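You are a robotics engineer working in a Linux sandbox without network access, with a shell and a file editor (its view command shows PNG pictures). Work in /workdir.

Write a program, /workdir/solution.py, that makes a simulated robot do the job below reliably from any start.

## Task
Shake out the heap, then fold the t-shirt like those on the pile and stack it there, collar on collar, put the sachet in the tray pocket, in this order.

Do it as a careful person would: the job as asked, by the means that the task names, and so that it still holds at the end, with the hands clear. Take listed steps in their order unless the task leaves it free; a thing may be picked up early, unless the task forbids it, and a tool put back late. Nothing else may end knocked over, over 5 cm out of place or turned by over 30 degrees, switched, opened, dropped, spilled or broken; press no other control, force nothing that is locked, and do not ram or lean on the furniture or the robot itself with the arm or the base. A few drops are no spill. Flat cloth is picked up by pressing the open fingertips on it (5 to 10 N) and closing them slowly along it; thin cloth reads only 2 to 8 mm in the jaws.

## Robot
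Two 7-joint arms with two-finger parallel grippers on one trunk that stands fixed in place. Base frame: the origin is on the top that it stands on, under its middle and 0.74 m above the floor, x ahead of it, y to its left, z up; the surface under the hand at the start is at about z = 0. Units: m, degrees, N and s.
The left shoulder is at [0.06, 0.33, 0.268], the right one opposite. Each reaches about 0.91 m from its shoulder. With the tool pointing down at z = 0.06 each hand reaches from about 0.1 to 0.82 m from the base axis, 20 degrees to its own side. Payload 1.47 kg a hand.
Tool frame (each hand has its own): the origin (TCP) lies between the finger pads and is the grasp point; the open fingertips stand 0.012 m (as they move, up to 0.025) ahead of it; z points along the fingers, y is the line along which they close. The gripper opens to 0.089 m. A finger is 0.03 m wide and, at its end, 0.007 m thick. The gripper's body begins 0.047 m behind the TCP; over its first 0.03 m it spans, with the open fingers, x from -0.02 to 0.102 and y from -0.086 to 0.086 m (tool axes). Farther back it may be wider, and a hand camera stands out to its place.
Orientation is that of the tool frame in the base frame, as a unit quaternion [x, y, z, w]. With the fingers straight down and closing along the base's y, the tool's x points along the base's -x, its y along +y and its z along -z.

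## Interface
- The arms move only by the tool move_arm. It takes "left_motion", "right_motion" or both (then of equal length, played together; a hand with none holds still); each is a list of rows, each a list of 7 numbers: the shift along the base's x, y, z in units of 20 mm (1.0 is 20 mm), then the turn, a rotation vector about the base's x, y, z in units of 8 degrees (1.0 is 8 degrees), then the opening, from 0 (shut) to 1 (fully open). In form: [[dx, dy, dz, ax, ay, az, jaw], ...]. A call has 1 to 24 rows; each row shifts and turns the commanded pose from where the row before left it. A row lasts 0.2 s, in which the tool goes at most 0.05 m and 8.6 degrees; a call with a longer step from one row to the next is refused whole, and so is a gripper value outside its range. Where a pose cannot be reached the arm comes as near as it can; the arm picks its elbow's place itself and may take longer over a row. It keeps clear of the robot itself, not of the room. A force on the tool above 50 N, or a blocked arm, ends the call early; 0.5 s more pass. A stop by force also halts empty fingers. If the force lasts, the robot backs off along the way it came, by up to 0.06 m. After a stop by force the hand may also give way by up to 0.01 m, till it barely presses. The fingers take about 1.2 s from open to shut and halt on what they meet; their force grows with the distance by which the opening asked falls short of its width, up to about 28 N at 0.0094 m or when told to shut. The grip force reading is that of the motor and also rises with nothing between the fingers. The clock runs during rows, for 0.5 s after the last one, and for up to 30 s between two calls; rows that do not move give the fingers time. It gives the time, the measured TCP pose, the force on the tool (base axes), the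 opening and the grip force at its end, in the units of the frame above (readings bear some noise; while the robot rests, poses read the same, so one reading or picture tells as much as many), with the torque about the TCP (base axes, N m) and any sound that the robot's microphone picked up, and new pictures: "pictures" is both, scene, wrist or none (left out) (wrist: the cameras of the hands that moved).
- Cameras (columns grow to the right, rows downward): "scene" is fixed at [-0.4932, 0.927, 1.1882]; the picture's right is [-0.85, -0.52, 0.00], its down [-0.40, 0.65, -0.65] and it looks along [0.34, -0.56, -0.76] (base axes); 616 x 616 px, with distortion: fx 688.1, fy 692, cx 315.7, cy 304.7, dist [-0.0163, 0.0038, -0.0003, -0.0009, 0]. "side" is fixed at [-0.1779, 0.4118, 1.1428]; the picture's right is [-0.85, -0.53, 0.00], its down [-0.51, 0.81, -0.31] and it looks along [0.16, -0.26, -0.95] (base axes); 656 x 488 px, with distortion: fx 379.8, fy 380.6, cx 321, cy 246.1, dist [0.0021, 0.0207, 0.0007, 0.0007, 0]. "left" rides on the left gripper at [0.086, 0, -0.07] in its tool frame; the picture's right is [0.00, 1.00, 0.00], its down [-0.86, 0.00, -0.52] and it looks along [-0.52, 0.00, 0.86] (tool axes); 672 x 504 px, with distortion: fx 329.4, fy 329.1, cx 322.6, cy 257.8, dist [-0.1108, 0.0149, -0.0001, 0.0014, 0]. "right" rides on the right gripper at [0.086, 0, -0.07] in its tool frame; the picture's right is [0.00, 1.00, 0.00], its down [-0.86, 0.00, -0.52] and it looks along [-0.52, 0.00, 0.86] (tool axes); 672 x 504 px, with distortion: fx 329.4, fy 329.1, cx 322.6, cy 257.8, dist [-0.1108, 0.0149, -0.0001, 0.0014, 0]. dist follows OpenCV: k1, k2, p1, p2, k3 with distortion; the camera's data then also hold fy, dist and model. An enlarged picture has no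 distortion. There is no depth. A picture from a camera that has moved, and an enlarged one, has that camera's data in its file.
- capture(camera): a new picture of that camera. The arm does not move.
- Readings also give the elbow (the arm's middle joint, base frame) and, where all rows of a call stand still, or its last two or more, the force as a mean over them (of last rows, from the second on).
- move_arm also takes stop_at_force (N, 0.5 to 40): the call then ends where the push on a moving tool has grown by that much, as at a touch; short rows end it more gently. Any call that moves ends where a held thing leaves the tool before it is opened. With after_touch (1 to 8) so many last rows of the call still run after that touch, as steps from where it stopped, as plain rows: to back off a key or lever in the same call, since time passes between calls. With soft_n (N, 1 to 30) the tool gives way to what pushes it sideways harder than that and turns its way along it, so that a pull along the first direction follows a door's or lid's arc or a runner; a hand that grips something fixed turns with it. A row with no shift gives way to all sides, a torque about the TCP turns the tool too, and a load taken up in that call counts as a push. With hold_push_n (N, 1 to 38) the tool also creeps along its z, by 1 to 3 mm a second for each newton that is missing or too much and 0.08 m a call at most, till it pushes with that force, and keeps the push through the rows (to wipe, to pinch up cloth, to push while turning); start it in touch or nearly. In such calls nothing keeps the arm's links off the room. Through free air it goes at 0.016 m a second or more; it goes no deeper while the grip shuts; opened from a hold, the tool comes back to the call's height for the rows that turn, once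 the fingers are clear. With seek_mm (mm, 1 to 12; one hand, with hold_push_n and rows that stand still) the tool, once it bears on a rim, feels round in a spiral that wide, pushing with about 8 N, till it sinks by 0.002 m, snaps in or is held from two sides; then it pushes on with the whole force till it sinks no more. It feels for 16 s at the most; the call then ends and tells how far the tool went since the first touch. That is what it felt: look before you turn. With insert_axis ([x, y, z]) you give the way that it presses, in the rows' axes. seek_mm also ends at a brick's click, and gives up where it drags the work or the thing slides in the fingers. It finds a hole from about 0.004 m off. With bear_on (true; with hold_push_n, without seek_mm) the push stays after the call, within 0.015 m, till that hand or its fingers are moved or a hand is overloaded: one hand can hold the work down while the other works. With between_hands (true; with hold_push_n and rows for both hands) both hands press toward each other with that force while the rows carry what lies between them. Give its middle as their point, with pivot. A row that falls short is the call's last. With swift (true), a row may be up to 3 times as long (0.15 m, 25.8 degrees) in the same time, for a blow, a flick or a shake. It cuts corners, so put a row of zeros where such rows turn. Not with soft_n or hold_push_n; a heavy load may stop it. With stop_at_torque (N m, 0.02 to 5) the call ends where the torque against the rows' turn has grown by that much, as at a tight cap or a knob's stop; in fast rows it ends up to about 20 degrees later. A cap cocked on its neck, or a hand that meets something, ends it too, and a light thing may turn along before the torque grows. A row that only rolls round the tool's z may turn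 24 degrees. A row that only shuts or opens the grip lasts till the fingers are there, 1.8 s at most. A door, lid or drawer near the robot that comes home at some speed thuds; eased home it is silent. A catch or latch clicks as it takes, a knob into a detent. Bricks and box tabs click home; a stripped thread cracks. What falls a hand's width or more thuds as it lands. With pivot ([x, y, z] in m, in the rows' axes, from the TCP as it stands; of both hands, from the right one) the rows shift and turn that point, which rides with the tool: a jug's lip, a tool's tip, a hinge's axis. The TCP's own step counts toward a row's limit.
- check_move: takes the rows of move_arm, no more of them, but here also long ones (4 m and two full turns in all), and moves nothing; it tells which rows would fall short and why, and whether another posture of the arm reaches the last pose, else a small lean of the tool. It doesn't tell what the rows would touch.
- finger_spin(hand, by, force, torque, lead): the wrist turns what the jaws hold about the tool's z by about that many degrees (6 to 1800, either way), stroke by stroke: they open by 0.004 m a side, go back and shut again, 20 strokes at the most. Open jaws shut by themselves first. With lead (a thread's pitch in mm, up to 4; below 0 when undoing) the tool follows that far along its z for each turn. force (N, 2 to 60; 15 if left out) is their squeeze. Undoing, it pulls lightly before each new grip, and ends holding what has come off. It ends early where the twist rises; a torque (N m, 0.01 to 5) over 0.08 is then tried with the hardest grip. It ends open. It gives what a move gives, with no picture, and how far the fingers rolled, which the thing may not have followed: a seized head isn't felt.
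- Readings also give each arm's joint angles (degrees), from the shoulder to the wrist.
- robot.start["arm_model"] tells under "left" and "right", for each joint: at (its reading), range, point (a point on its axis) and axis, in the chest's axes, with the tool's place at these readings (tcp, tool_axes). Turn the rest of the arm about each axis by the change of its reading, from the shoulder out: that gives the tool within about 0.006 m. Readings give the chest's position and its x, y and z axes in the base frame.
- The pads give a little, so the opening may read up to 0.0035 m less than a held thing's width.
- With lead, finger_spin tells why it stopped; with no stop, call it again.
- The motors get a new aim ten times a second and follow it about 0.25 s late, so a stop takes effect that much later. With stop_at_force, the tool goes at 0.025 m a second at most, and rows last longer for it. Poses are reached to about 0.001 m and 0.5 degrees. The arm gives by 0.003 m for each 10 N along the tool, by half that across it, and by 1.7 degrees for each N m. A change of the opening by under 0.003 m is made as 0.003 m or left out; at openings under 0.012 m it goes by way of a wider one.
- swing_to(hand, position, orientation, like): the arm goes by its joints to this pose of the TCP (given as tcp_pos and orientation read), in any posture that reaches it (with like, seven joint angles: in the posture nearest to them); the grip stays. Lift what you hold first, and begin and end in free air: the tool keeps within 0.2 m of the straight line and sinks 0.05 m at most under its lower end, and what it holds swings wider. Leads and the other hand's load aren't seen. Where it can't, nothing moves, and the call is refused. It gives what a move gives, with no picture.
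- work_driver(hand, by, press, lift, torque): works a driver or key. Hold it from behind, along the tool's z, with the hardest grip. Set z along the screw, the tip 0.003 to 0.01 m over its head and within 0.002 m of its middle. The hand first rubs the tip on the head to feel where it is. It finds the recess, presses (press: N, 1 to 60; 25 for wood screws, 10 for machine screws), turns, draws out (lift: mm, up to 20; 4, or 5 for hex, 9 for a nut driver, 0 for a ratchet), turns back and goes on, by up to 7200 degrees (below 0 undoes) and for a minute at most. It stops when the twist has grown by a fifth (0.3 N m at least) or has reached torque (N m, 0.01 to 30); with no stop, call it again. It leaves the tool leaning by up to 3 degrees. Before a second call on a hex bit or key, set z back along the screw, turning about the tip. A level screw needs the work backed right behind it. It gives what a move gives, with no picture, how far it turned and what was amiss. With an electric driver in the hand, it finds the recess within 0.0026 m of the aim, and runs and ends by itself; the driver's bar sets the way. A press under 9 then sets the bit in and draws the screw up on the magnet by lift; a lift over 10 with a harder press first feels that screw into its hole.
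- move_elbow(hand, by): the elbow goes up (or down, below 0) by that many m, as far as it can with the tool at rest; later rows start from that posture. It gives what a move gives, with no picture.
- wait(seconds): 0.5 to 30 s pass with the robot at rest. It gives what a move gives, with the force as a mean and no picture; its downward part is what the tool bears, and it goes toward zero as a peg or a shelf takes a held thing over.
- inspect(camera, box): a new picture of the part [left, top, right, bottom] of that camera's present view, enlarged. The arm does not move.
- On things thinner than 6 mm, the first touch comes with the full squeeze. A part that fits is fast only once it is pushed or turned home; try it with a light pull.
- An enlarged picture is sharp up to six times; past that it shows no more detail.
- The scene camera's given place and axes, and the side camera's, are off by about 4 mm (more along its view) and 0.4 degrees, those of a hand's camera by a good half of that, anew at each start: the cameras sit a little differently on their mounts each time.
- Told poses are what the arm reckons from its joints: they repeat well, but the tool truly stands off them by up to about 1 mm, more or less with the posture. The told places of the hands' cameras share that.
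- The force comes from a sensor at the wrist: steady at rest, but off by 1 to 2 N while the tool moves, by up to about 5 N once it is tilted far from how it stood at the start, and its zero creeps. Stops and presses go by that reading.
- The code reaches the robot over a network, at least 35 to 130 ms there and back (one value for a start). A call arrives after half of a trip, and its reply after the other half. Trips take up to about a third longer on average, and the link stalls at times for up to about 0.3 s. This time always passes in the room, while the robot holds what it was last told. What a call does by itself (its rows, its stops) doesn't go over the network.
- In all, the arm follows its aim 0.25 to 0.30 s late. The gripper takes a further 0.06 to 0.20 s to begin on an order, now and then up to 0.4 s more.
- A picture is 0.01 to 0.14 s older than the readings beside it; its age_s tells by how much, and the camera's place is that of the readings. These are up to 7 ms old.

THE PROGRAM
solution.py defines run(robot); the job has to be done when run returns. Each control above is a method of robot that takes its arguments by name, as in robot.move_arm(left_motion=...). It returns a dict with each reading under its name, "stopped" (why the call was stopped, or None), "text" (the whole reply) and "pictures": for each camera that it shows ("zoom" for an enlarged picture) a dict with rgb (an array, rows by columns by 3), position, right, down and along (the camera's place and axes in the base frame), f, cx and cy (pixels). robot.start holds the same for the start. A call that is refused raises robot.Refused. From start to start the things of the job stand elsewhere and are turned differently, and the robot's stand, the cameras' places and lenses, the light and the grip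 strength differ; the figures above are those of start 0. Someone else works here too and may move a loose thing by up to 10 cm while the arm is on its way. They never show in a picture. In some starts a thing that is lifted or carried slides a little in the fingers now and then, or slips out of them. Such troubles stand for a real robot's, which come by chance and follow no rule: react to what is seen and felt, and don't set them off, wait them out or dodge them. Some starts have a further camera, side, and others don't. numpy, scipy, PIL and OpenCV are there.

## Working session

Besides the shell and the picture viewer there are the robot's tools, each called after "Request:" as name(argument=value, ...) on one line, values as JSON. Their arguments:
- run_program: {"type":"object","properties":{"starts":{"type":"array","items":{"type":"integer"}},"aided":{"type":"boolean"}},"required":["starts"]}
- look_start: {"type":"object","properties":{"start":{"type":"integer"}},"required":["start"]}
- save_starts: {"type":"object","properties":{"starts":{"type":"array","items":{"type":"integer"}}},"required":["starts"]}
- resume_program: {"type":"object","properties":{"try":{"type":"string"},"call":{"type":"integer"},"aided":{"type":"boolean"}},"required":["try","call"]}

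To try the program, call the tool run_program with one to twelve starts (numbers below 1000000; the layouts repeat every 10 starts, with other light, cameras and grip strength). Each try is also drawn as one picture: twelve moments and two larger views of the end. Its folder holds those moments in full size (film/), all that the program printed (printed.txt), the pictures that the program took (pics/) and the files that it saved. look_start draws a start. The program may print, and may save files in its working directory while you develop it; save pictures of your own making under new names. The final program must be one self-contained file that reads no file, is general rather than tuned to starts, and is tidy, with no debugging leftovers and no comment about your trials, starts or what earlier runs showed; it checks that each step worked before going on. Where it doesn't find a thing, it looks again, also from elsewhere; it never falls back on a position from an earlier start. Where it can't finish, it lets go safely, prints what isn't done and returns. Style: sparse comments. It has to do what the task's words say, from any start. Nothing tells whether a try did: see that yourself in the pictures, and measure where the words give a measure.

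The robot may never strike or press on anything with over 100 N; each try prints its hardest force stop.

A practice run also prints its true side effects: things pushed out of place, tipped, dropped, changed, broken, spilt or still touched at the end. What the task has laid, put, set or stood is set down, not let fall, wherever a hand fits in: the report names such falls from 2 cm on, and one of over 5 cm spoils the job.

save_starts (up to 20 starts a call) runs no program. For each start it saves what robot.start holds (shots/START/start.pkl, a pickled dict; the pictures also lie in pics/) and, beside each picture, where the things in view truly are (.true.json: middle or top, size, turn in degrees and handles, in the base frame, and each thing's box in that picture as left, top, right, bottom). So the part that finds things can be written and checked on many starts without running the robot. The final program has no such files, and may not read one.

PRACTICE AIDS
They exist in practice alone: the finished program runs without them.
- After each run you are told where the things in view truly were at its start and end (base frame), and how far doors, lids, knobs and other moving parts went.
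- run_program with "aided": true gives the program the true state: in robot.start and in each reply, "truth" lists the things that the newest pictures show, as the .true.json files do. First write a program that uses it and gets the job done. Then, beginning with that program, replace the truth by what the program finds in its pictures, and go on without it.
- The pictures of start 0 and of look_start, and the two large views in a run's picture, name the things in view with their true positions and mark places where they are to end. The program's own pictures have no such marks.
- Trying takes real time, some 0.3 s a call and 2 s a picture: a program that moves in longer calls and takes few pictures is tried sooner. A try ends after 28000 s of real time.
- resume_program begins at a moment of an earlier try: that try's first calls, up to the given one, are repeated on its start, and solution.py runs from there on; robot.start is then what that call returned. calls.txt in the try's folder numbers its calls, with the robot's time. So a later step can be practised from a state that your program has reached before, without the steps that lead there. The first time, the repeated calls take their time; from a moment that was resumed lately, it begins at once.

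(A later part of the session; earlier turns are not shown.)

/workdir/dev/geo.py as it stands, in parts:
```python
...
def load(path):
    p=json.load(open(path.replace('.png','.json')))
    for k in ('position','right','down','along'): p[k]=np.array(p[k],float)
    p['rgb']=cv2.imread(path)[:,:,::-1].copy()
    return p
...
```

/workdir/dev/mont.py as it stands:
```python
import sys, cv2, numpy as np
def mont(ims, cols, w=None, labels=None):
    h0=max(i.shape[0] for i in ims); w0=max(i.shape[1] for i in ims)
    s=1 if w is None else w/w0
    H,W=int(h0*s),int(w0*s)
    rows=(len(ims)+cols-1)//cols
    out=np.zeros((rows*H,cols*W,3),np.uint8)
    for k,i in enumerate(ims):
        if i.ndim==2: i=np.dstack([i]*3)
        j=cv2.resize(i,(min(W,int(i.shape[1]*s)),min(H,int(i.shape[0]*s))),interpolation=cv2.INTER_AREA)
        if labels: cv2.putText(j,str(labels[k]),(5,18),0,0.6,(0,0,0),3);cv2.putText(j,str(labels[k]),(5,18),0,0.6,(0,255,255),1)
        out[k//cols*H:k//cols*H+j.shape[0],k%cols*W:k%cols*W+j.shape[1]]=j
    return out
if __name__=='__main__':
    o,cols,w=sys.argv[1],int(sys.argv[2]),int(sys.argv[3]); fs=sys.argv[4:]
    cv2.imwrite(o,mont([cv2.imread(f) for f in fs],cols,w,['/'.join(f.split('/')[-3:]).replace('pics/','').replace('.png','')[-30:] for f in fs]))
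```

```bash
cd /workdir && grep "RES\|flat\|FAIL" runs/018_start*/log.txt; python dev/dm.py 018 spread 8 230; cat dev/dm.py
```

```text
runs/018_start40/log.txt:@51 RES vCup 2
runs/018_start40/log.txt:@51 flat {turn: 0.475, mid: [0.626 0.027], length: 0.440, lo: [0.154 0.155], hi: [0.158 0.157], shoulders: [0.042, 0.037], sleeves: [0.186, 0.237], area: 0.138}
runs/018_start40/log.txt:@68 RES vD 3
runs/018_start40/log.txt:@68 flat {turn: 0.365, mid: [0.614 0.03 ], length: 0.429, lo: [0.154 0.154], hi: [0.16 0.16], shoulders: [0.044, 0.038], sleeves: [0.200, 0.232], area: 0.137}
runs/018_start40/log.txt:@85 RES vE 4
runs/018_start40/log.txt:@85 flat {turn: 1.917, mid: [0.603 0.03 ], length: 0.426, lo: [0.155 0.158], hi: [0.183 0.161], shoulders: [0.047, 0.034], sleeves: [0.228, 0.195], area: 0.137}
runs/018_start40/log.txt:@104 RES vF 5
runs/018_start40/log.txt:@104 flat {turn: -2.731, mid: [0.62  0.024], length: 0.315, lo: [0.142 0.154], hi: [0.193 0.198], shoulders: [0.033, 0.034], sleeves: [0.168, 0.173], area: 0.100}
runs/018_start41/log.txt:@49 RES vDup 2
runs/018_start41/log.txt:@49 flat {turn: 0.858, mid: [0.638 0.027], length: 0.442, lo: [0.155 0.155], hi: [0.16  0.159], shoulders: [0.047, 0.034], sleeves: [0.192, 0.192], area: 0.136}
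runs/018_start41/log.txt:@52 FAIL stopped in row 5 (right hand): the force on the tool passed its limit at 50 N (the readings are from after the stop); the commanded pose is now the measured one
runs/018_start43/log.txt:@51 RES vFup 2
runs/018_start43/log.txt:@51 flat {turn: -4.718, mid: [0.631 0.039], length: 0.286, lo: [0.14  0.168], hi: [0.212 0.268], shoulders: [0.042, 0.025], sleeves: [0.105, 0.143], area: 0.097}
runs/018_start43/log.txt:@68 RES vB 3
runs/018_start43/log.txt:@68 flat {turn: -0.742, mid: [0.637 0.013], length: 0.432, lo: [0.159 0.158], hi: [0.162 0.162], shoulders: [0.039, 0.040], sleeves: [0.205, 0.196], area: 0.136}
runs/018_start43/log.txt:@71 FAIL stopped in row 5 (left hand): the force on the tool passed its limit at 50 N (the readings are from after the stop); the commanded pose is now the measured one
runs/018_start44/log.txt:@49 RES vDup 2
runs/018_start44/log.txt:@49 flat {turn: 0.308, mid: [0.616 0.028], length: 0.436, lo: [0.153 0.153], hi: [0.157 0.157], shoulders: [0.039, 0.037], sleeves: [0.238, 0.185], area: 0.138}
runs/018_start44/log.txt:@66 RES vE 3
runs/018_start44/log.txt:@66 flat {turn: 0.061, mid: [0.618 0.028], length: 0.425, lo: [0.159 0.16 ], hi: [0.161 0.162], shoulders: [0.037, 0.035], sleeves: [0.190, 0.190], area: 0.135}
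runs/018_start44/log.txt:@85 RES vF 4
runs/018_start44/log.txt:@85 flat {turn: -3.483, mid: [0.624 0.024], length: 0.317, lo: [0.144 0.148], hi: [0.184 0.195], shoulders: [0.032, 0.033], sleeves: [0.178, 0.182], area: 0.099}
runs/018_start44/log.txt:@102 RES vB 5
runs/018_start44/log.txt:@102 flat {turn: -3.012, mid: [0.617 0.031], length: 0.403, lo: [0.152 0.15 ], hi: [0.157 0.18 ], shoulders: [0.034, 0.040], sleeves: [0.197, 0.208], area: 0.126}
runs/018_start45/log.txt:@49 RES vBup 2
runs/018_start45/log.txt:@49 flat {turn: 1.360, mid: [0.63  0.031], length: 0.440, lo: [0.155 0.157], hi: [0.16 0.16], shoulders: [0.042, 0.040], sleeves: [0.201, 0.212], area: 0.137}
runs/018_start45/log.txt:@68 RES vC 3
runs/018_start45/log.txt:@68 flat {turn: -0.076, mid: [0.623 0.024], length: 0.428, lo: [0.159 0.159], hi: [0.163 0.164], shoulders: [0.035, 0.033], sleeves: [0.227, 0.248], area: 0.144}
runs/018_start45/log.txt:@85 RES vD 4
runs/018_start45/log.txt:@85 flat {turn: -0.110, mid: [0.623 0.029], length: 0.429, lo: [0.16 0.16], hi: [0.164 0.163], shoulders: [0.035, 0.036], sleeves: [0.246, 0.244], area: 0.147}
runs/018_start45/log.txt:@102 RES vE 5
runs/018_start45/log.txt:@102 flat {turn: 0.281, mid: [0.627 0.031], length: 0.430, lo: [0.159 0.16 ], hi: [0.163 0.163], shoulders: [0.036, 0.031], sleeves: [0.188, 0.216], area: 0.140}
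runs/018_start46/log.txt:@51 RES vCup 2
runs/018_start46/log.txt:@51 flat {turn: 1.151, mid: [0.629 0.032], length: 0.445, lo: [0.153 0.152], hi: [0.16  0.158], shoulders: [0.046, 0.040], sleeves: [0.235, 0.235], area: 0.144}
runs/018_start46/log.txt:@68 RES vD 3
runs/018_start46/log.txt:@68 flat {turn: 1.495, mid: [0.64  0.036], length: 0.437, lo: [0.158 0.158], hi: [0.16  0.161], shoulders: [0.041, 0.033], sleeves: [0.245, 0.225], area: 0.146}
runs/018_start46/log.txt:@71 FAIL stopped in row 4 (left hand): the force on the tool passed its limit at 50 N (the readings are from after the stop); the commanded pose is now the measured one
runs/018_start47/log.txt:@49 RES vEup 2
runs/018_start47/log.txt:@49 flat {turn: 2.091, mid: [0.618 0.024], length: 0.446, lo: [0.145 0.145], hi: [0.156 0.157], shoulders: [0.049, 0.036], sleeves: [0.208, 0.191], area: 0.134}
runs/018_start47/log.txt:@68 RES vF 3
runs/018_start47/log.txt:@68 flat {turn: -39.150, mid: [ 0.608 -0.099], length: 0.329, lo: [0.057 0.057], hi: [0.229 0.181], shoulders: [0.000, 0.095], sleeves: [0.184, 0.113], area: 0.089}
runs/018_start47/log.txt:@71 FAIL stopped in row 5 (right hand): the force on the tool passed its limit at 50 N (the readings are from after the stop); the commanded pose is now the measured one
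runs/018_start48/log.txt:@49 RES vDup 2
runs/018_start48/log.txt:@49 flat {turn: -0.857, mid: [0.643 0.022], length: 0.439, lo: [0.151 0.153], hi: [0.157 0.158], shoulders: [0.039, 0.031], sleeves: [0.237, 0.198], area: 0.142}
runs/018_start48/log.txt:@66 RES vE 3
runs/018_start48/log.txt:@66 flat {turn: -1.366, mid: [0.652 0.031], length: 0.434, lo: [0.154 0.157], hi: [0.16  0.162], shoulders: [0.042, 0.028], sleeves: [0.187, 0.197], area: 0.138}
runs/018_start48/log.txt:@85 RES vF 4
runs/018_start48/log.txt:@85 flat {turn: -7.316, mid: [0.639 0.026], length: 0.265, lo: [0.145 0.121], hi: [0.185 0.229], shoulders: [0.026, 0.035], sleeves: [0.073, 0.041], area: 0.087}
runs/018_start48/log.txt:@102 RES vB 5
runs/018_start48/log.txt:@102 flat {turn: 1.134, mid: [0.634 0.034], length: 0.427, lo: [0.152 0.154], hi: [0.16  0.165], shoulders: [0.032, 0.029], sleeves: [0.204, 0.209], area: 0.139}
runs/018_start49/log.txt:@49 RES vD 2
runs/018_start49/log.txt:@66 RES vEup 3
runs/018_start49/log.txt:@66 flat {turn: -5.458, mid: [0.646 0.024], length: 0.416, lo: [0.144 0.139], hi: [0.181 0.157], shoulders: [0.083, 0.047], sleeves: [0.198, 0.207], area: 0.120}
runs/018_start49/log.txt:@69 FAIL stopped in row 5 (left hand): the force on the tool passed its limit at 50 N (the readings are from after the stop); the commanded pose is now the measured one
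45
import sys,glob,os,re,cv2
sys.path.insert(0,'/workdir/dev')
from mont import mont
pre,pat,cols,w=sys.argv[1],sys.argv[2],int(sys.argv[3]),int(sys.argv[4])
fs=[f for d in sorted(glob.glob('/workdir/runs/'+pre+'*')) for f in sorted(glob.glob(d+'/d*.jpg')) if re.search(pat,os.path.basename(f))]
cv2.imwrite('/workdir/view/a.jpg',mont([cv2.imread(f) for f in fs],cols,w,[f.split('/')[-2].split('start')[1]+' '+os.path.basename(f)[1:-4] for f in fs]))
print(len(fs))
```

View /workdir/view/a.jpg

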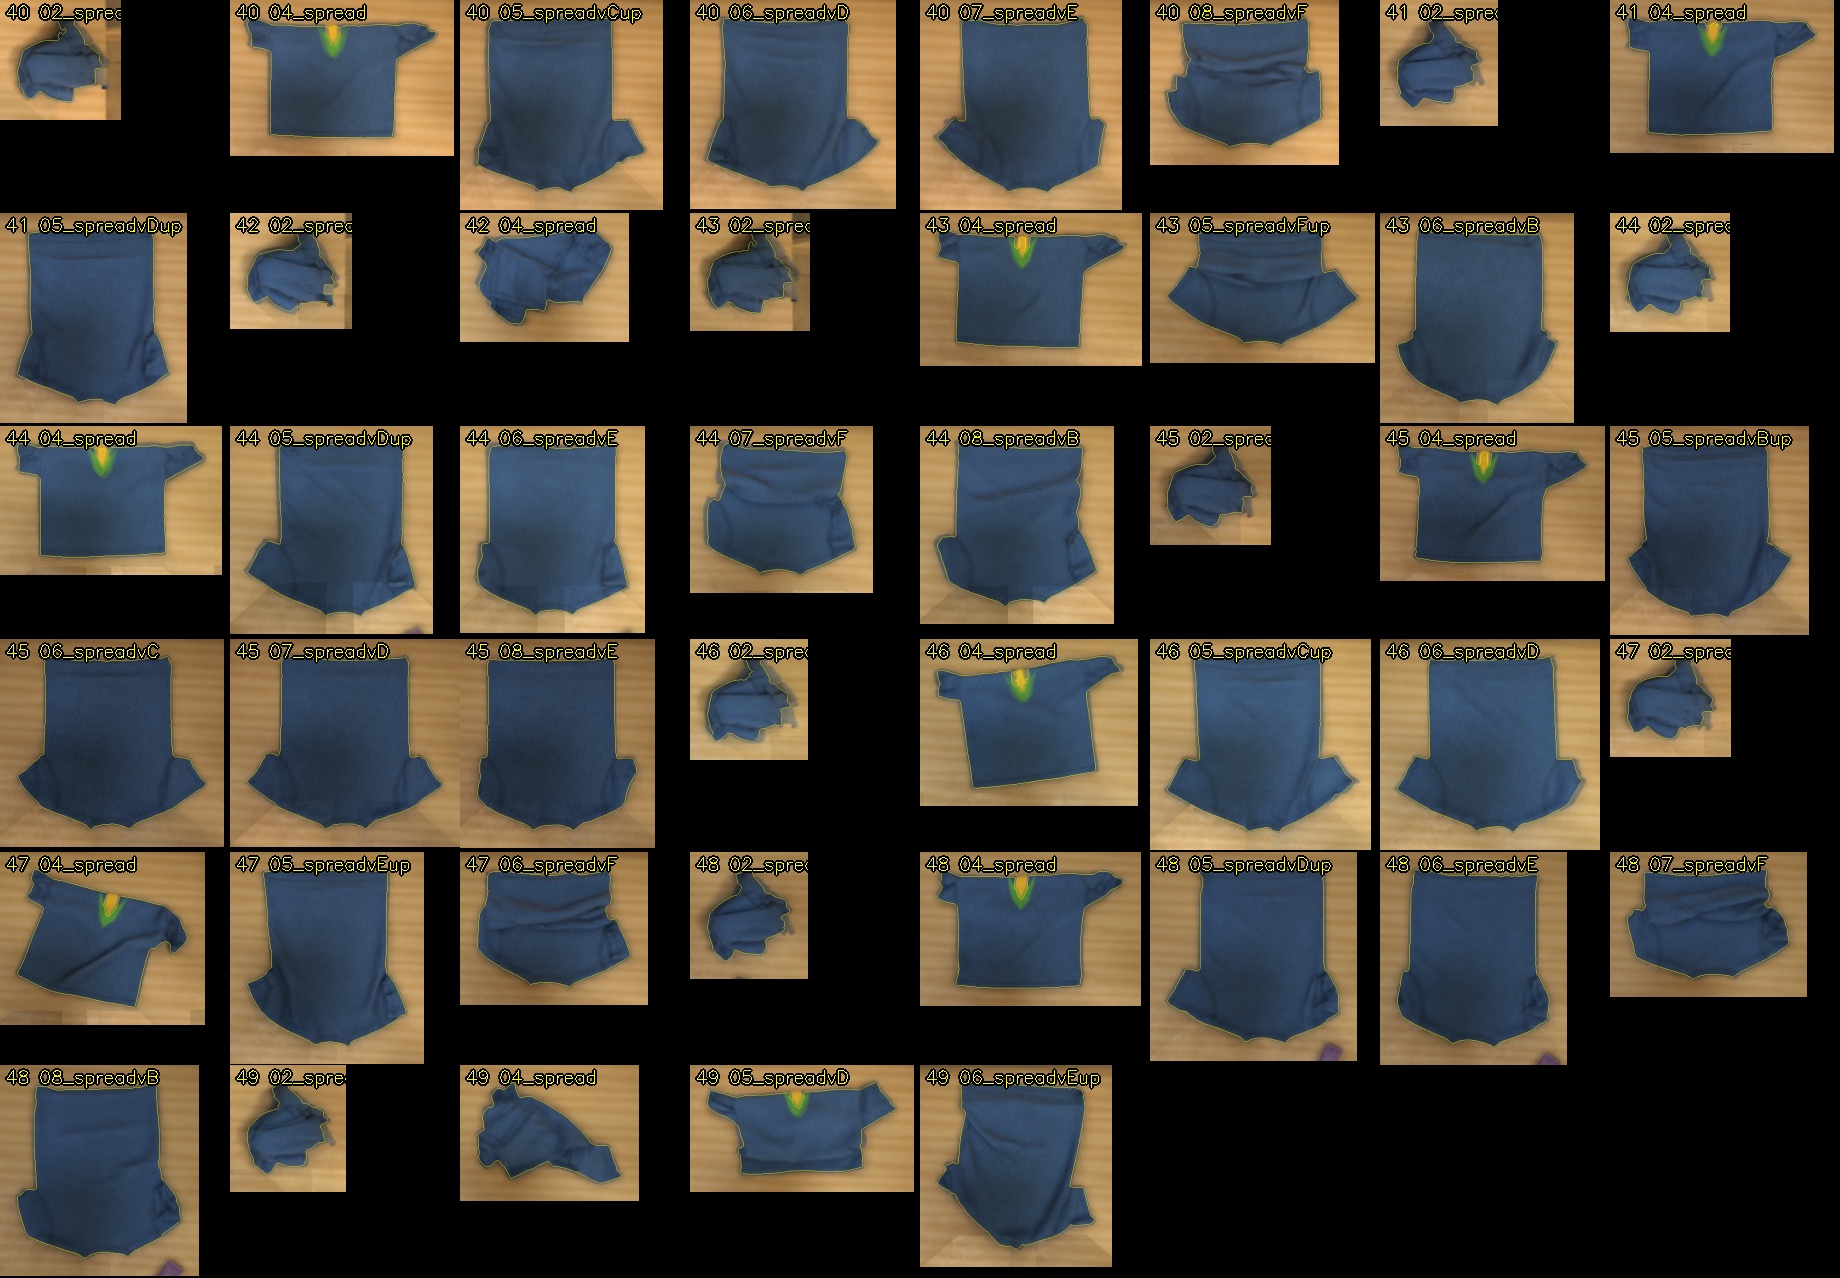

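```bash
cd /workdir && head -8 runs/018_start41/trace.txt; for s in 41 43 46 47 49; do echo == $s; tail -12 runs/018_start$s/trace.txt | cut -c1-220; done
```

```text
@1 move_arm t=2.0 real=1.7
     l [0.3553, 0.1647, 0.3489] w=0.0 g=22.3 F=[0.1, 0.0, 0.0] q=[62, -30, -24, 122, -12, 86, -138]
@2 move_arm t=4.3 real=2.0
     l [0.3553, 0.1647, 0.3487] w=0.0883 g=0.0 F=[-0.2, 0.0, 0.1] q=[62, -30, -24, 122, -12, 86, -138]
@3 swing_to t=8.9 real=4.8
     l [0.3027, 0.1602, 0.4154] w=0.0883 g=0.1 F=[0.3, 0.1, 0.0] q=[51, -52, 2, 136, -24, 77, 54]
@4 swing_to t=13.7 real=6.2
     r [0.3026, -0.0998, 0.4149] w=0.0888 g=0.2 F=[0.3, 0.5, -0.2] q=[58, -42, 2, 130, -26, 76, 63]
== 41
@49 capture t=None real=1.3
@49 d05 spreadvDup 
@49 RES vDup 2
@49 flat {turn: 0.858, mid: [0.638 0.027], length: 0.442, lo: [0.155 0.155], hi: [0.16  0.159], shoulders: [0.047, 0.034], sleeves: [0.192, 0.192], area: 0.136}
@50 swing_to t=109.0 real=2.8
     l [0.5397, 0.1671, 0.1497] w=0.0888 g=0.1 F=[0.3, 0.1, 0.3] q=[19, 14, 0, 112, 1, 57, 109]
@51 swing_to t=111.0 real=2.2
     r [0.5409, -0.1044, 0.149] w=0.0888 g=0.1 F=[0.0, 0.2, 0.0] q=[25, 18, 0, 106, 1, 58, 112]
@52 move_arm t=112.6 real=5.7 STOP=stopped in row 5 (right hand): the force on the tool passed its limit at 50 N (the readings are from after the
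     l [0.6216, 0.1668, 0.0738] w=0.0445 g=0.0 F=[0.2, 0.5, 1.5] q=[17, 34, -2, 96, 2, 53, 106]
     r [0.6257, -0.1047, 0.0712] w=0.0445 g=0.1 F=[-2.1, 0.1, 1.2] q=[22, 39, -1, 88, 2, 56, 109]
@52 FAIL stopped in row 5 (right hand): the force on the tool passed its limit at 50 N (the readings are from after the stop); the commanded pose is now the measured one
== 43
@68 capture t=None real=1.0
@68 d06 spreadvB 
@68 RES vB 3
@68 flat {turn: -0.742, mid: [0.637 0.013], length: 0.432, lo: [0.159 0.158], hi: [0.162 0.162], shoulders: [0.039, 0.040], sleeves: [0.205, 0.196], area: 0.136}
@69 swing_to t=147.4 real=2.6
     l [0.5405, 0.1496, 0.1495] w=0.0884 g=0.0 F=[-0.4, 0.5, -0.1] q=[21, 15, 0, 111, 1, 57, 108]
@70 swing_to t=150.2 real=2.9
     r [0.5394, -0.1175, 0.15] w=0.0888 g=0.1 F=[0.3, -0.1, 0.1] q=[24, 17, -1, 108, 2, 58, 114]
@71 move_arm t=151.7 real=1.7 STOP=stopped in row 5 (left hand): the force on the tool passed its limit at 50 N (the readings are from after the 
     l [0.6244, 0.1499, 0.0902] w=0.0476 g=0.0 F=[-3.4, 1.0, 1.2] q=[19, 34, -1, 92, 2, 58, 105]
     r [0.6177, -0.1179, 0.0913] w=0.0448 g=0.1 F=[0.3, -0.5, -1.9] q=[22, 35, -2, 90, 3, 58, 111]
@71 FAIL stopped in row 5 (left hand): the force on the tool passed its limit at 50 N (the readings are from after the stop); the commanded pose is now the measured one
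== 46
@68 capture t=None real=0.8
@68 d06 spreadvD 
@68 RES vD 3
@68 flat {turn: 1.495, mid: [0.64  0.036], length: 0.437, lo: [0.158 0.158], hi: [0.16  0.161], shoulders: [0.041, 0.033], sleeves: [0.245, 0.225], area: 0.146}
@69 swing_to t=148.5 real=2.5
     l [0.5407, 0.1697, 0.1503] w=0.0884 g=0.1 F=[0.0, -0.1, 0.1] q=[18, 14, 0, 112, 1, 57, 108]
@70 swing_to t=151.2 real=2.9
     r [0.5392, -0.0974, 0.1501] w=0.0889 g=0.1 F=[0.2, 0.0, -0.2] q=[26, 18, -1, 106, 2, 58, 113]
@71 move_arm t=152.6 real=1.8 STOP=stopped in row 4 (left hand): the force on the tool passed its limit at 50 N (the readings are from after the 
     l [0.6168, 0.1699, 0.0919] w=0.0541 g=0.1 F=[-3.0, 0.4, 0.0] q=[17, 31, -1, 97, 2, 55, 106]
     r [0.6213, -0.0969, 0.0958] w=0.0452 g=0.2 F=[0.1, 0.1, 0.1] q=[23, 37, -1, 87, 2, 60, 109]
@71 FAIL stopped in row 4 (left hand): the force on the tool passed its limit at 50 N (the readings are from after the stop); the commanded pose is now the measured one
== 47
@68 capture t=None real=0.9
@68 d06 spreadvF 
@68 RES vF 3
@68 flat {turn: -39.150, mid: [ 0.608 -0.099], length: 0.329, lo: [0.057 0.057], hi: [0.229 0.181], shoulders: [0.000, 0.095], sleeves: [0.184, 0.113], area: 0.089}
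@69 swing_to t=143.2 real=3.1
     l [0.5392, 0.1636, 0.1498] w=0.0888 g=0.1 F=[0.1, -0.3, 0.2] q=[19, 14, 0, 112, 2, 56, 110]
@70 swing_to t=145.9 real=2.9
     r [0.5391, -0.103, 0.1496] w=0.0888 g=0.0 F=[0.2, 0.0, 0.2] q=[26, 18, -1, 106, 2, 58, 112]
@71 move_arm t=147.5 real=2.6 STOP=stopped in row 5 (right hand): the force on the tool passed its limit at 50 N (the readings are from after the
     l [0.6137, 0.1645, 0.0719] w=0.0444 g=0.0 F=[-1.2, 1.2, -2.8] q=[17, 34, -1, 96, 2, 54, 107]
     r [0.6258, -0.105, 0.0766] w=0.0449 g=0.2 F=[-0.9, -0.3, 0.4] q=[23, 38, -2, 88, 2, 57, 108]
@71 FAIL stopped in row 5 (right hand): the force on the tool passed its limit at 50 N (the readings are from after the stop); the commanded pose is now the measured one
== 49
@66 capture t=None real=0.9
@66 d06 spreadvEup 
@66 RES vEup 3
@66 flat {turn: -5.458, mid: [0.646 0.024], length: 0.416, lo: [0.144 0.139], hi: [0.181 0.157], shoulders: [0.083, 0.047], sleeves: [0.198, 0.207], area: 0.120}
@67 swing_to t=141.0 real=2.5
     l [0.5399, 0.1658, 0.1493] w=0.0889 g=0.0 F=[0.2, 0.1, -0.5] q=[19, 14, 0, 112, 1, 57, 104]
@68 swing_to t=143.0 real=1.9
     r [0.5402, -0.0992, 0.1494] w=0.0889 g=0.0 F=[0.0, 0.2, -0.2] q=[26, 18, -1, 106, 2, 58, 117]
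@69 move_arm t=144.5 real=1.7 STOP=stopped in row 5 (left hand): the force on the tool passed its limit at 50 N (the readings are from after the 
     l [0.6254, 0.1656, 0.0924] w=0.0451 g=0.1 F=[-3.1, -0.3, 2.1] q=[17, 33, -1, 93, 2, 57, 101]
     r [0.6119, -0.1006, 0.0891] w=0.0451 g=0.0 F=[-0.6, 1.0, -2.7] q=[23, 36, -2, 90, 3, 58, 114]
@69 FAIL stopped in row 5 (left hand): the force on the tool passed its limit at 50 N (the readings are from after the stop); the commanded pose is now the measured one
```

```bash
cd /workdir && python dev/dm.py 017_start3[138] "side|packet|tow|pile" 6 300; ls runs/017_start31 runs/017_start31/film; python - <<'E'
import json
for k in range(10):
    t=json.load(open(f'/workdir/dev/truth{k}.json'))
    t=t if isinstance(t,list) else list(t.values())
    print(k,[ (x['name'][:14], [round(v,3) for v in (x.get('middle') or x.get('top'))], x.get('turn')) for x in t])
E
```

```text
18
runs/017_start31:
calls.txt
d01_pile.jpg
d02_spread.jpg
d03_heap.jpg
d04_spread.jpg
d05_spread.jpg
d06_side.jpg
d07_side.jpg
d08_packet.jpg
d09_tow.jpg
d10_pile.jpg
film
film.png
log.txt
pics
printed.txt
solution.py
trace.txt

runs/017_start31/film:
00_0s.png
01_15s.png
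02_35s.png
03_54s.png
04_68s.png
05_92s.png
06_109s.png
07_134s.png
08_152s.png
09_173s.png
10_206s.png
11_224s.pngTraceback (most recent call last):
  File "<stdin>", line 5, in <module>
TypeError: 'NoneType' object is not iterable
```

View /workdir/view/a.jpg

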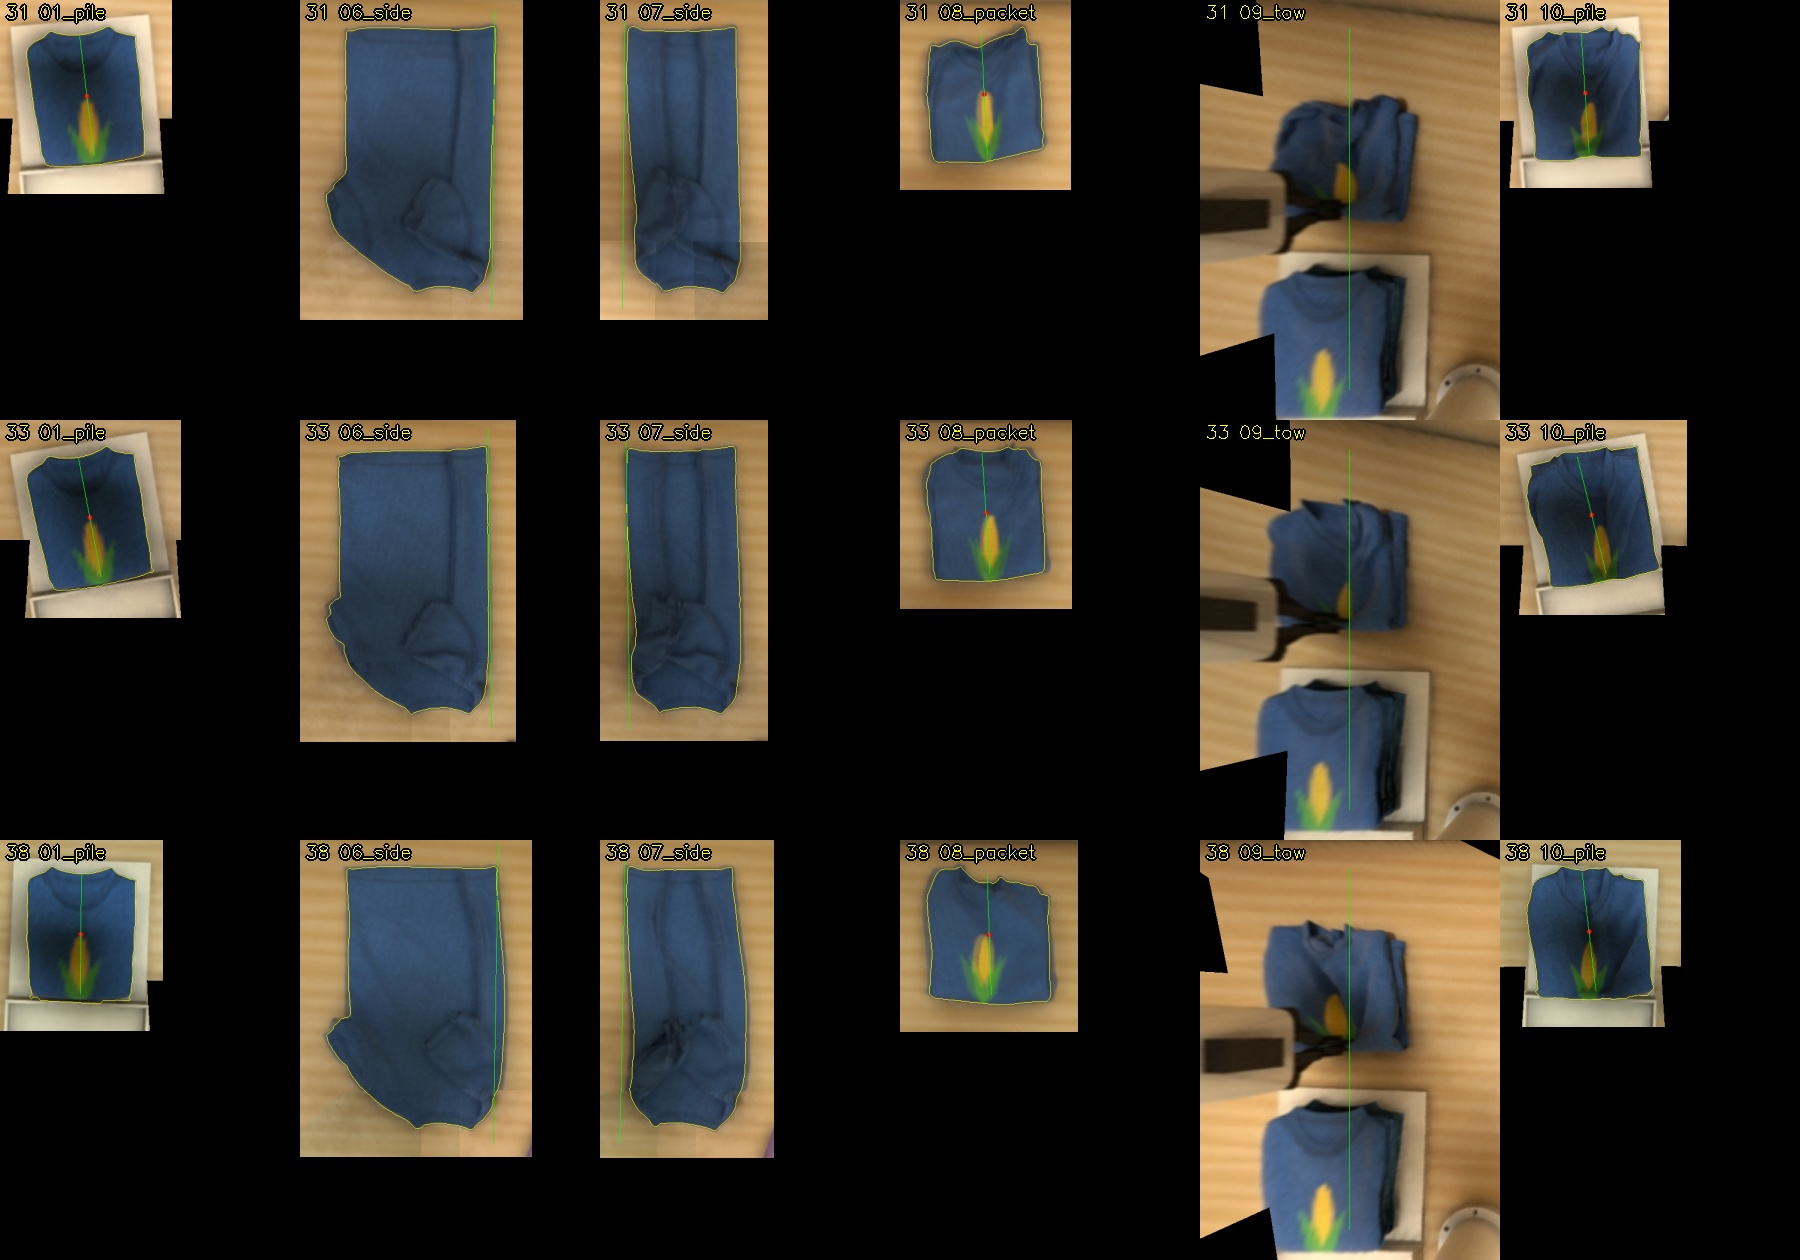

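```bash
cd /workdir && ls runs/017_start31/pics | tail -8; python - <<'E'
import cv2,glob,sys,json
sys.path.insert(0,'dev')
from mont import mont
ims=[]
for s in (31,33,38):
    fs=sorted(glob.glob(f'runs/017_start{s}/pics/*.png'))
    ims+=[cv2.imread(f)[60:440,130:560] for f in fs[-3:]]
cv2.imwrite('view/a.jpg',mont(ims,3,560,['']*9))
t=json.load(open('dev/truth0.json')); print(str(t)[:1500])
E
```

```text
105_right.json
105_right.png
115_right.json
115_right.png
122_left.json
122_left.png
124_left.json
124_left.png
{'S': {'name': 'sachet', 'centre': [0.075, -0.155, 0.011], 'size': [0.048, 0.07, 0.022], 'yaw': -110.0, 'tilt': 0, 'foot_top_z': [0.0, 0.022]}, 'K': {'name': 'tray pocket', 'top': [0.001, 0.541, 0.008], 'size': [0.234, 0.074], 'yaw': 92.0}, 'F': {'name': 'folded t-shirt', 'centre': [0.168, 0.544, 0.039], 'size': [0.189, 0.229, 0.021], 'yaw': -88.0, 'tilt': 0, 'foot_top_z': [0.029, 0.05]}, 'B': {'name': 'folded t-shirt', 'centre': [0.177, 0.547, 0.018], 'size': [0.189, 0.229, 0.021], 'yaw': -89.0, 'tilt': 0, 'foot_top_z': [0.006, 0.03]}}
```

View /workdir/view/a.jpg

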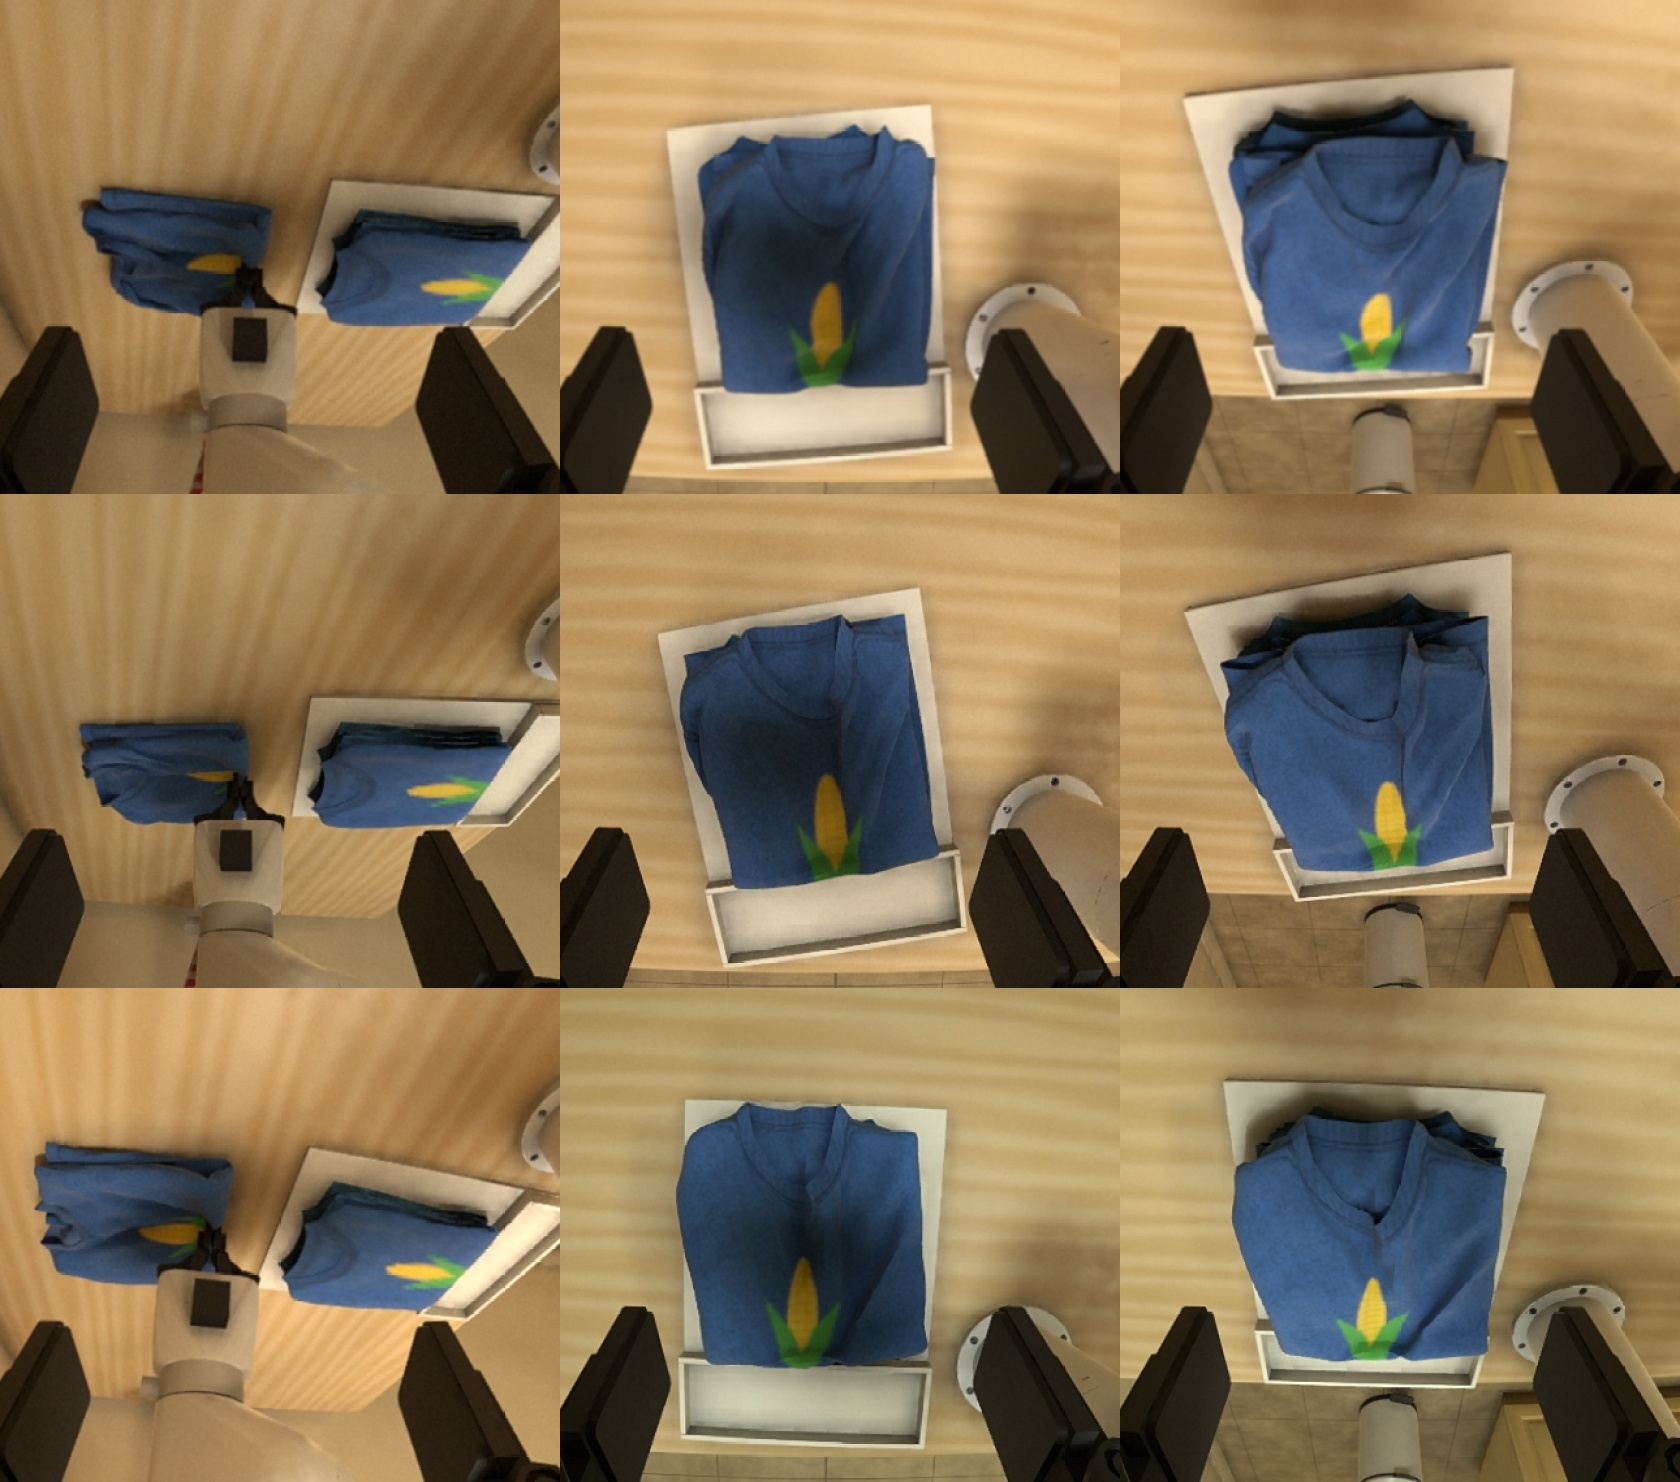

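```bash
cd /workdir && python dev/dm.py "01[78]" "03_heap" 7 260; for s in 017_start3{0..9} 018_start4{0..9}; do echo $s $(grep -m1 span runs/$s/log.txt) $(grep -A12 -m1 heap runs/$s/trace.txt | grep -o "w=0.0[0-3][0-9]*" | tr '\n' ' '); done
```

```text
20
017_start30 @22 span 0.427 w=0.0024 w=0.0036 w=0.0024
017_start31 @22 span 0.429 w=0.0021 w=0.0073 w=0.0021
017_start32 @22 span 0.416 w=0.0026 w=0.0038 w=0.0026
017_start33 @22 span 0.424 w=0.002 w=0.0033 w=0.002
017_start34 @22 span 0.430 w=0.0024 w=0.0028 w=0.0024
017_start35 @22 span 0.428 w=0.0029 w=0.0029 w=0.0029
017_start36 @22 span 0.399 w=0.0026 w=0.0064 w=0.0019
017_start37 @22 span 0.425 w=0.0027 w=0.0043 w=0.0024
017_start38 @22 span 0.427 w=0.002 w=0.0028 w=0.002
017_start39 w=0.0015 w=0.004
018_start40 @24 span 0.419 w=0.0023 w=0.0056 w=0.002
018_start41 @24 span 0.434 w=0.0024 w=0.0024 w=0.0024
018_start42 @24 span 0.254 w=0.0029 w=0.0081 w=0.0029
018_start43 @24 span 0.417 w=0.002 w=0.0036 w=0.002
018_start44 @24 span 0.423 w=0.002 w=0.0036 w=0.002
018_start45 @24 span 0.432 w=0.0024 w=0.0024 w=0.0024
018_start46 @24 span 0.425 w=0.0023 w=0.0068 w=0.0023
018_start47 @24 span 0.433 w=0.0021 w=0.0023 w=0.0021
018_start48 @24 span 0.423 w=0.0027 w=0.0075 w=0.0024
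018_start49 @24 span 0.271 w=0.0029 w=0.0029 w=0.0024
```

View /workdir/view/a.jpg

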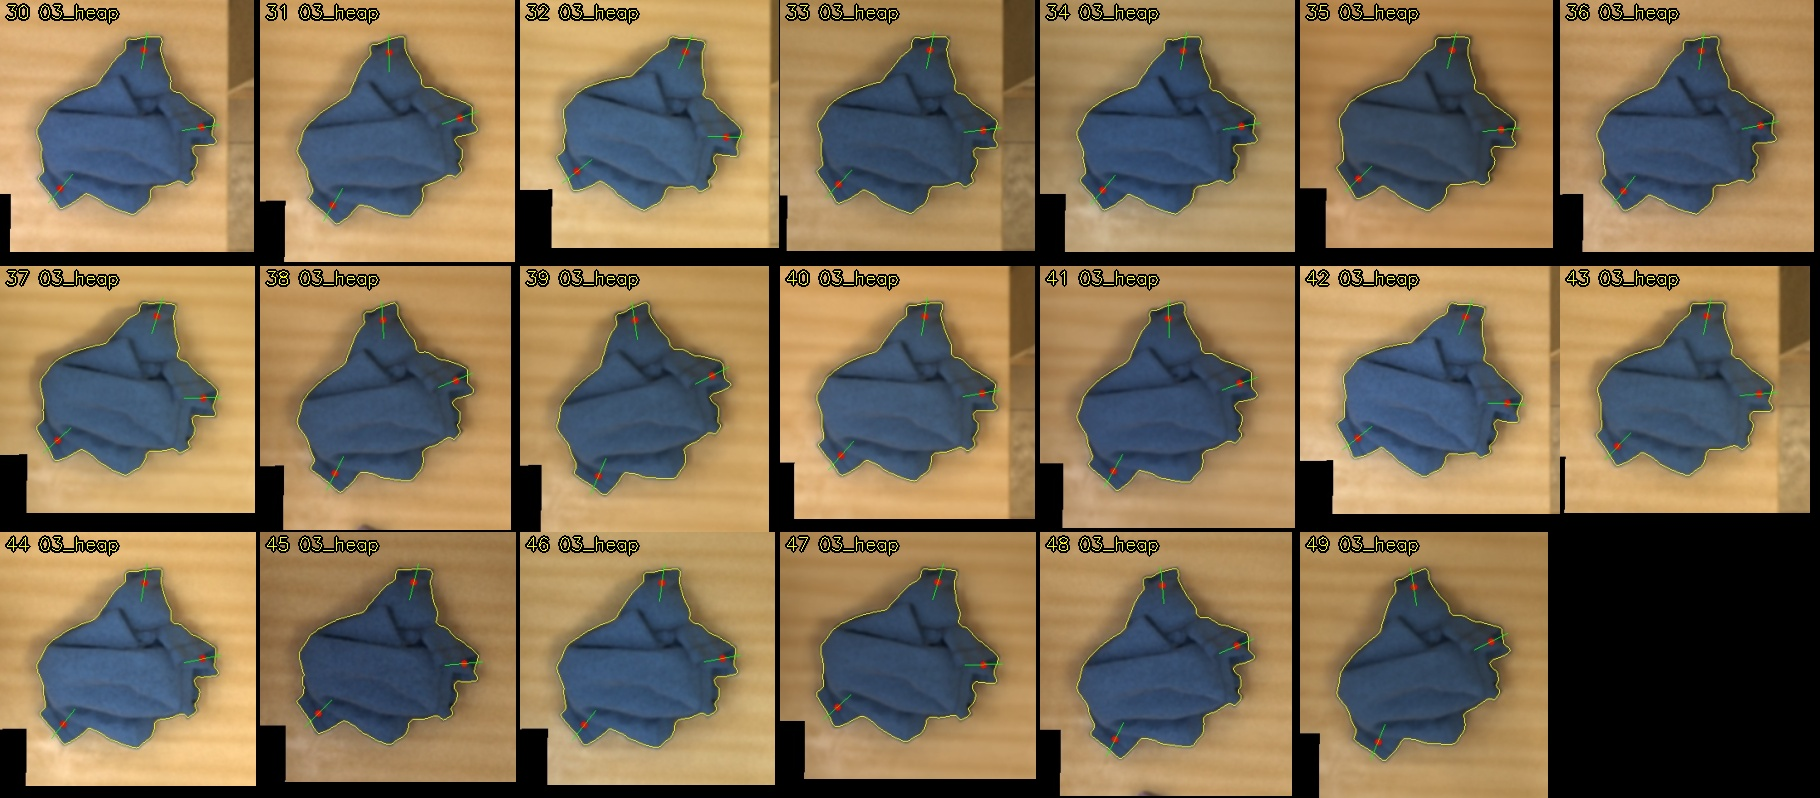

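```bash
cd /workdir && for s in 42 49 45; do echo == $s; awk '/^@20 /,/^@25 /' runs/018_start$s/trace.txt | cut -c1-130 | sed 's/q=.*//'; done; python - <<'E'
import cv2,glob,sys
sys.path.insert(0,'dev')
from mont import mont
ims=[cv2.imread(f) for s in (42,49) for f in sorted(glob.glob(f'runs/018_start{s}/film/*.png'))[2:10]]
print(ims[0].shape)
cv2.imwrite('view/a.jpg',mont(ims,4,450,['']*16))
E
```

```text
== 42
@20 move_arm t=42.5 real=49.2
     l [0.2587, 0.1223, 0.4957] w=0.0029 g=15.2 F=[-0.3, -0.1, -0.6] 
     r [0.2589, -0.0598, 0.4976] w=0.0048 g=20.6 F=[0.1, 0.1, -0.3] 
@21 move_arm t=45.1 real=26.6 STOP=stopped in row 6 (left hand): the force on the tool changed by as much as was asked; the comman
     l [0.2588, 0.164, 0.4972] w=0.0032 g=15.1 F=[-0.3, -2.5, -0.8] 
     r [0.2582, -0.1009, 0.4981] w=0.0048 g=20.5 F=[0.4, 2.6, -0.3] 
@22 move_arm t=46.0 real=9.2
     l [0.2609, 0.1427, 0.5003] w=0.0029 g=14.2 F=[-0.2, -0.1, -0.2] 
     r [0.2606, -0.0826, 0.4998] w=0.0048 g=20.3 F=[0.1, 0.3, -0.3] 
@23 move_arm t=47.4 real=15.7
     l [0.2607, 0.1432, 0.4999] w=0.0029 g=14.7 F=[0.1, -0.2, -0.8] 
     r [0.2606, -0.0828, 0.5] w=0.0048 g=20.4 F=[0.1, -0.1, 0.0] 
@24 move_arm t=49.2 real=17.8 STOP=stopped in row 3 (left hand): the force on the tool changed by as much as was asked; the comman
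     l [0.2602, 0.1636, 0.5] w=0.0032 g=14.9 F=[-0.4, -2.7, -0.6] 
     r [0.2602, -0.1026, 0.5] w=0.0048 g=19.7 F=[0.3, 2.7, -0.1] 
@24 span 0.254
@25 move_arm t=53.7 real=51.7
== 49
@20 move_arm t=38.9 real=72.7
     l [0.259, 0.1209, 0.496] w=0.0024 g=28.1 F=[0.0, -0.3, -0.7] 
     r [0.2588, -0.0595, 0.497] w=0.0029 g=27.6 F=[0.1, 0.2, -0.4] 
@21 move_arm t=42.0 real=34.2 STOP=stopped in row 7 (right hand): the force on the tool changed by as much as was asked; the comma
     l [0.259, 0.1727, 0.4968] w=0.0024 g=28.4 F=[-0.2, -2.9, -0.4] 
     r [0.2592, -0.1118, 0.4979] w=0.0029 g=27.9 F=[-0.1, 2.8, -0.5] 
@22 move_arm t=42.8 real=8.4
     l [0.2602, 0.1524, 0.5008] w=0.002 g=28.1 F=[0.0, -0.9, -0.7] 
     r [0.2602, -0.0927, 0.5003] w=0.0029 g=27.9 F=[0.0, 0.0, 0.0] 
@23 move_arm t=44.2 real=15.2
     l [0.2596, 0.1529, 0.5012] w=0.002 g=27.5 F=[-0.4, -0.6, -0.3] 
     r [0.2604, -0.0928, 0.4998] w=0.0029 g=27.9 F=[0.1, 0.5, -0.7] 
@24 move_arm t=46.0 real=16.6 STOP=stopped in row 3 (right hand): the force on the tool changed by as much as was asked; the comma
     l [0.2595, 0.172, 0.5006] w=0.0024 g=27.7 F=[0.1, -2.6, -0.5] 
     r [0.2598, -0.1115, 0.4997] w=0.0029 g=27.8 F=[-0.1, 2.7, -0.1] 
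@24 span 0.271
@25 move_arm t=50.3 real=50.9
== 45
@20 move_arm t=36.9 real=74.2
     l [0.259, 0.1223, 0.4974] w=0.0024 g=28.3 F=[0.4, -0.5, -0.7] 
     r [0.2587, -0.0616, 0.498] w=0.0024 g=26.8 F=[0.1, 0.2, -0.5] 
@21 move_arm t=43.2 real=56.7 STOP=stopped in row 15 (left hand): the force on the tool changed by as much as was asked; the comma
     l [0.2586, 0.2523, 0.4987] w=0.0024 g=27.9 F=[0.3, -3.3, -0.2] 
     r [0.2597, -0.1915, 0.4985] w=0.0024 g=26.3 F=[0.1, 3.1, -0.4] 
@22 move_arm t=44.0 real=6.8
     l [0.2602, 0.2327, 0.5001] w=0.0024 g=28.5 F=[0.0, -0.9, -0.2] 
     r [0.2601, -0.1725, 0.5006] w=0.0024 g=27.1 F=[0.1, 0.6, -0.7] 
@23 move_arm t=45.3 real=12.1
     l [0.2605, 0.2325, 0.5006] w=0.0024 g=28.0 F=[0.3, -0.7, 0.4] 
     r [0.2603, -0.1722, 0.5008] w=0.0024 g=27.0 F=[0.4, 0.6, -0.4] 
@24 move_arm t=47.1 real=14.3 STOP=stopped in row 3 (right hand): the force on the tool changed by as much as was asked; the comma
     l [0.2608, 0.2519, 0.4998] w=0.0024 g=28.1 F=[0.6, -3.0, -0.3] 
     r [0.2603, -0.192, 0.5004] w=0.0024 g=27.4 F=[-0.2, 3.0, -0.6] 
@24 span 0.432
@25 move_arm t=51.5 real=40.0
(400, 640, 3)
```

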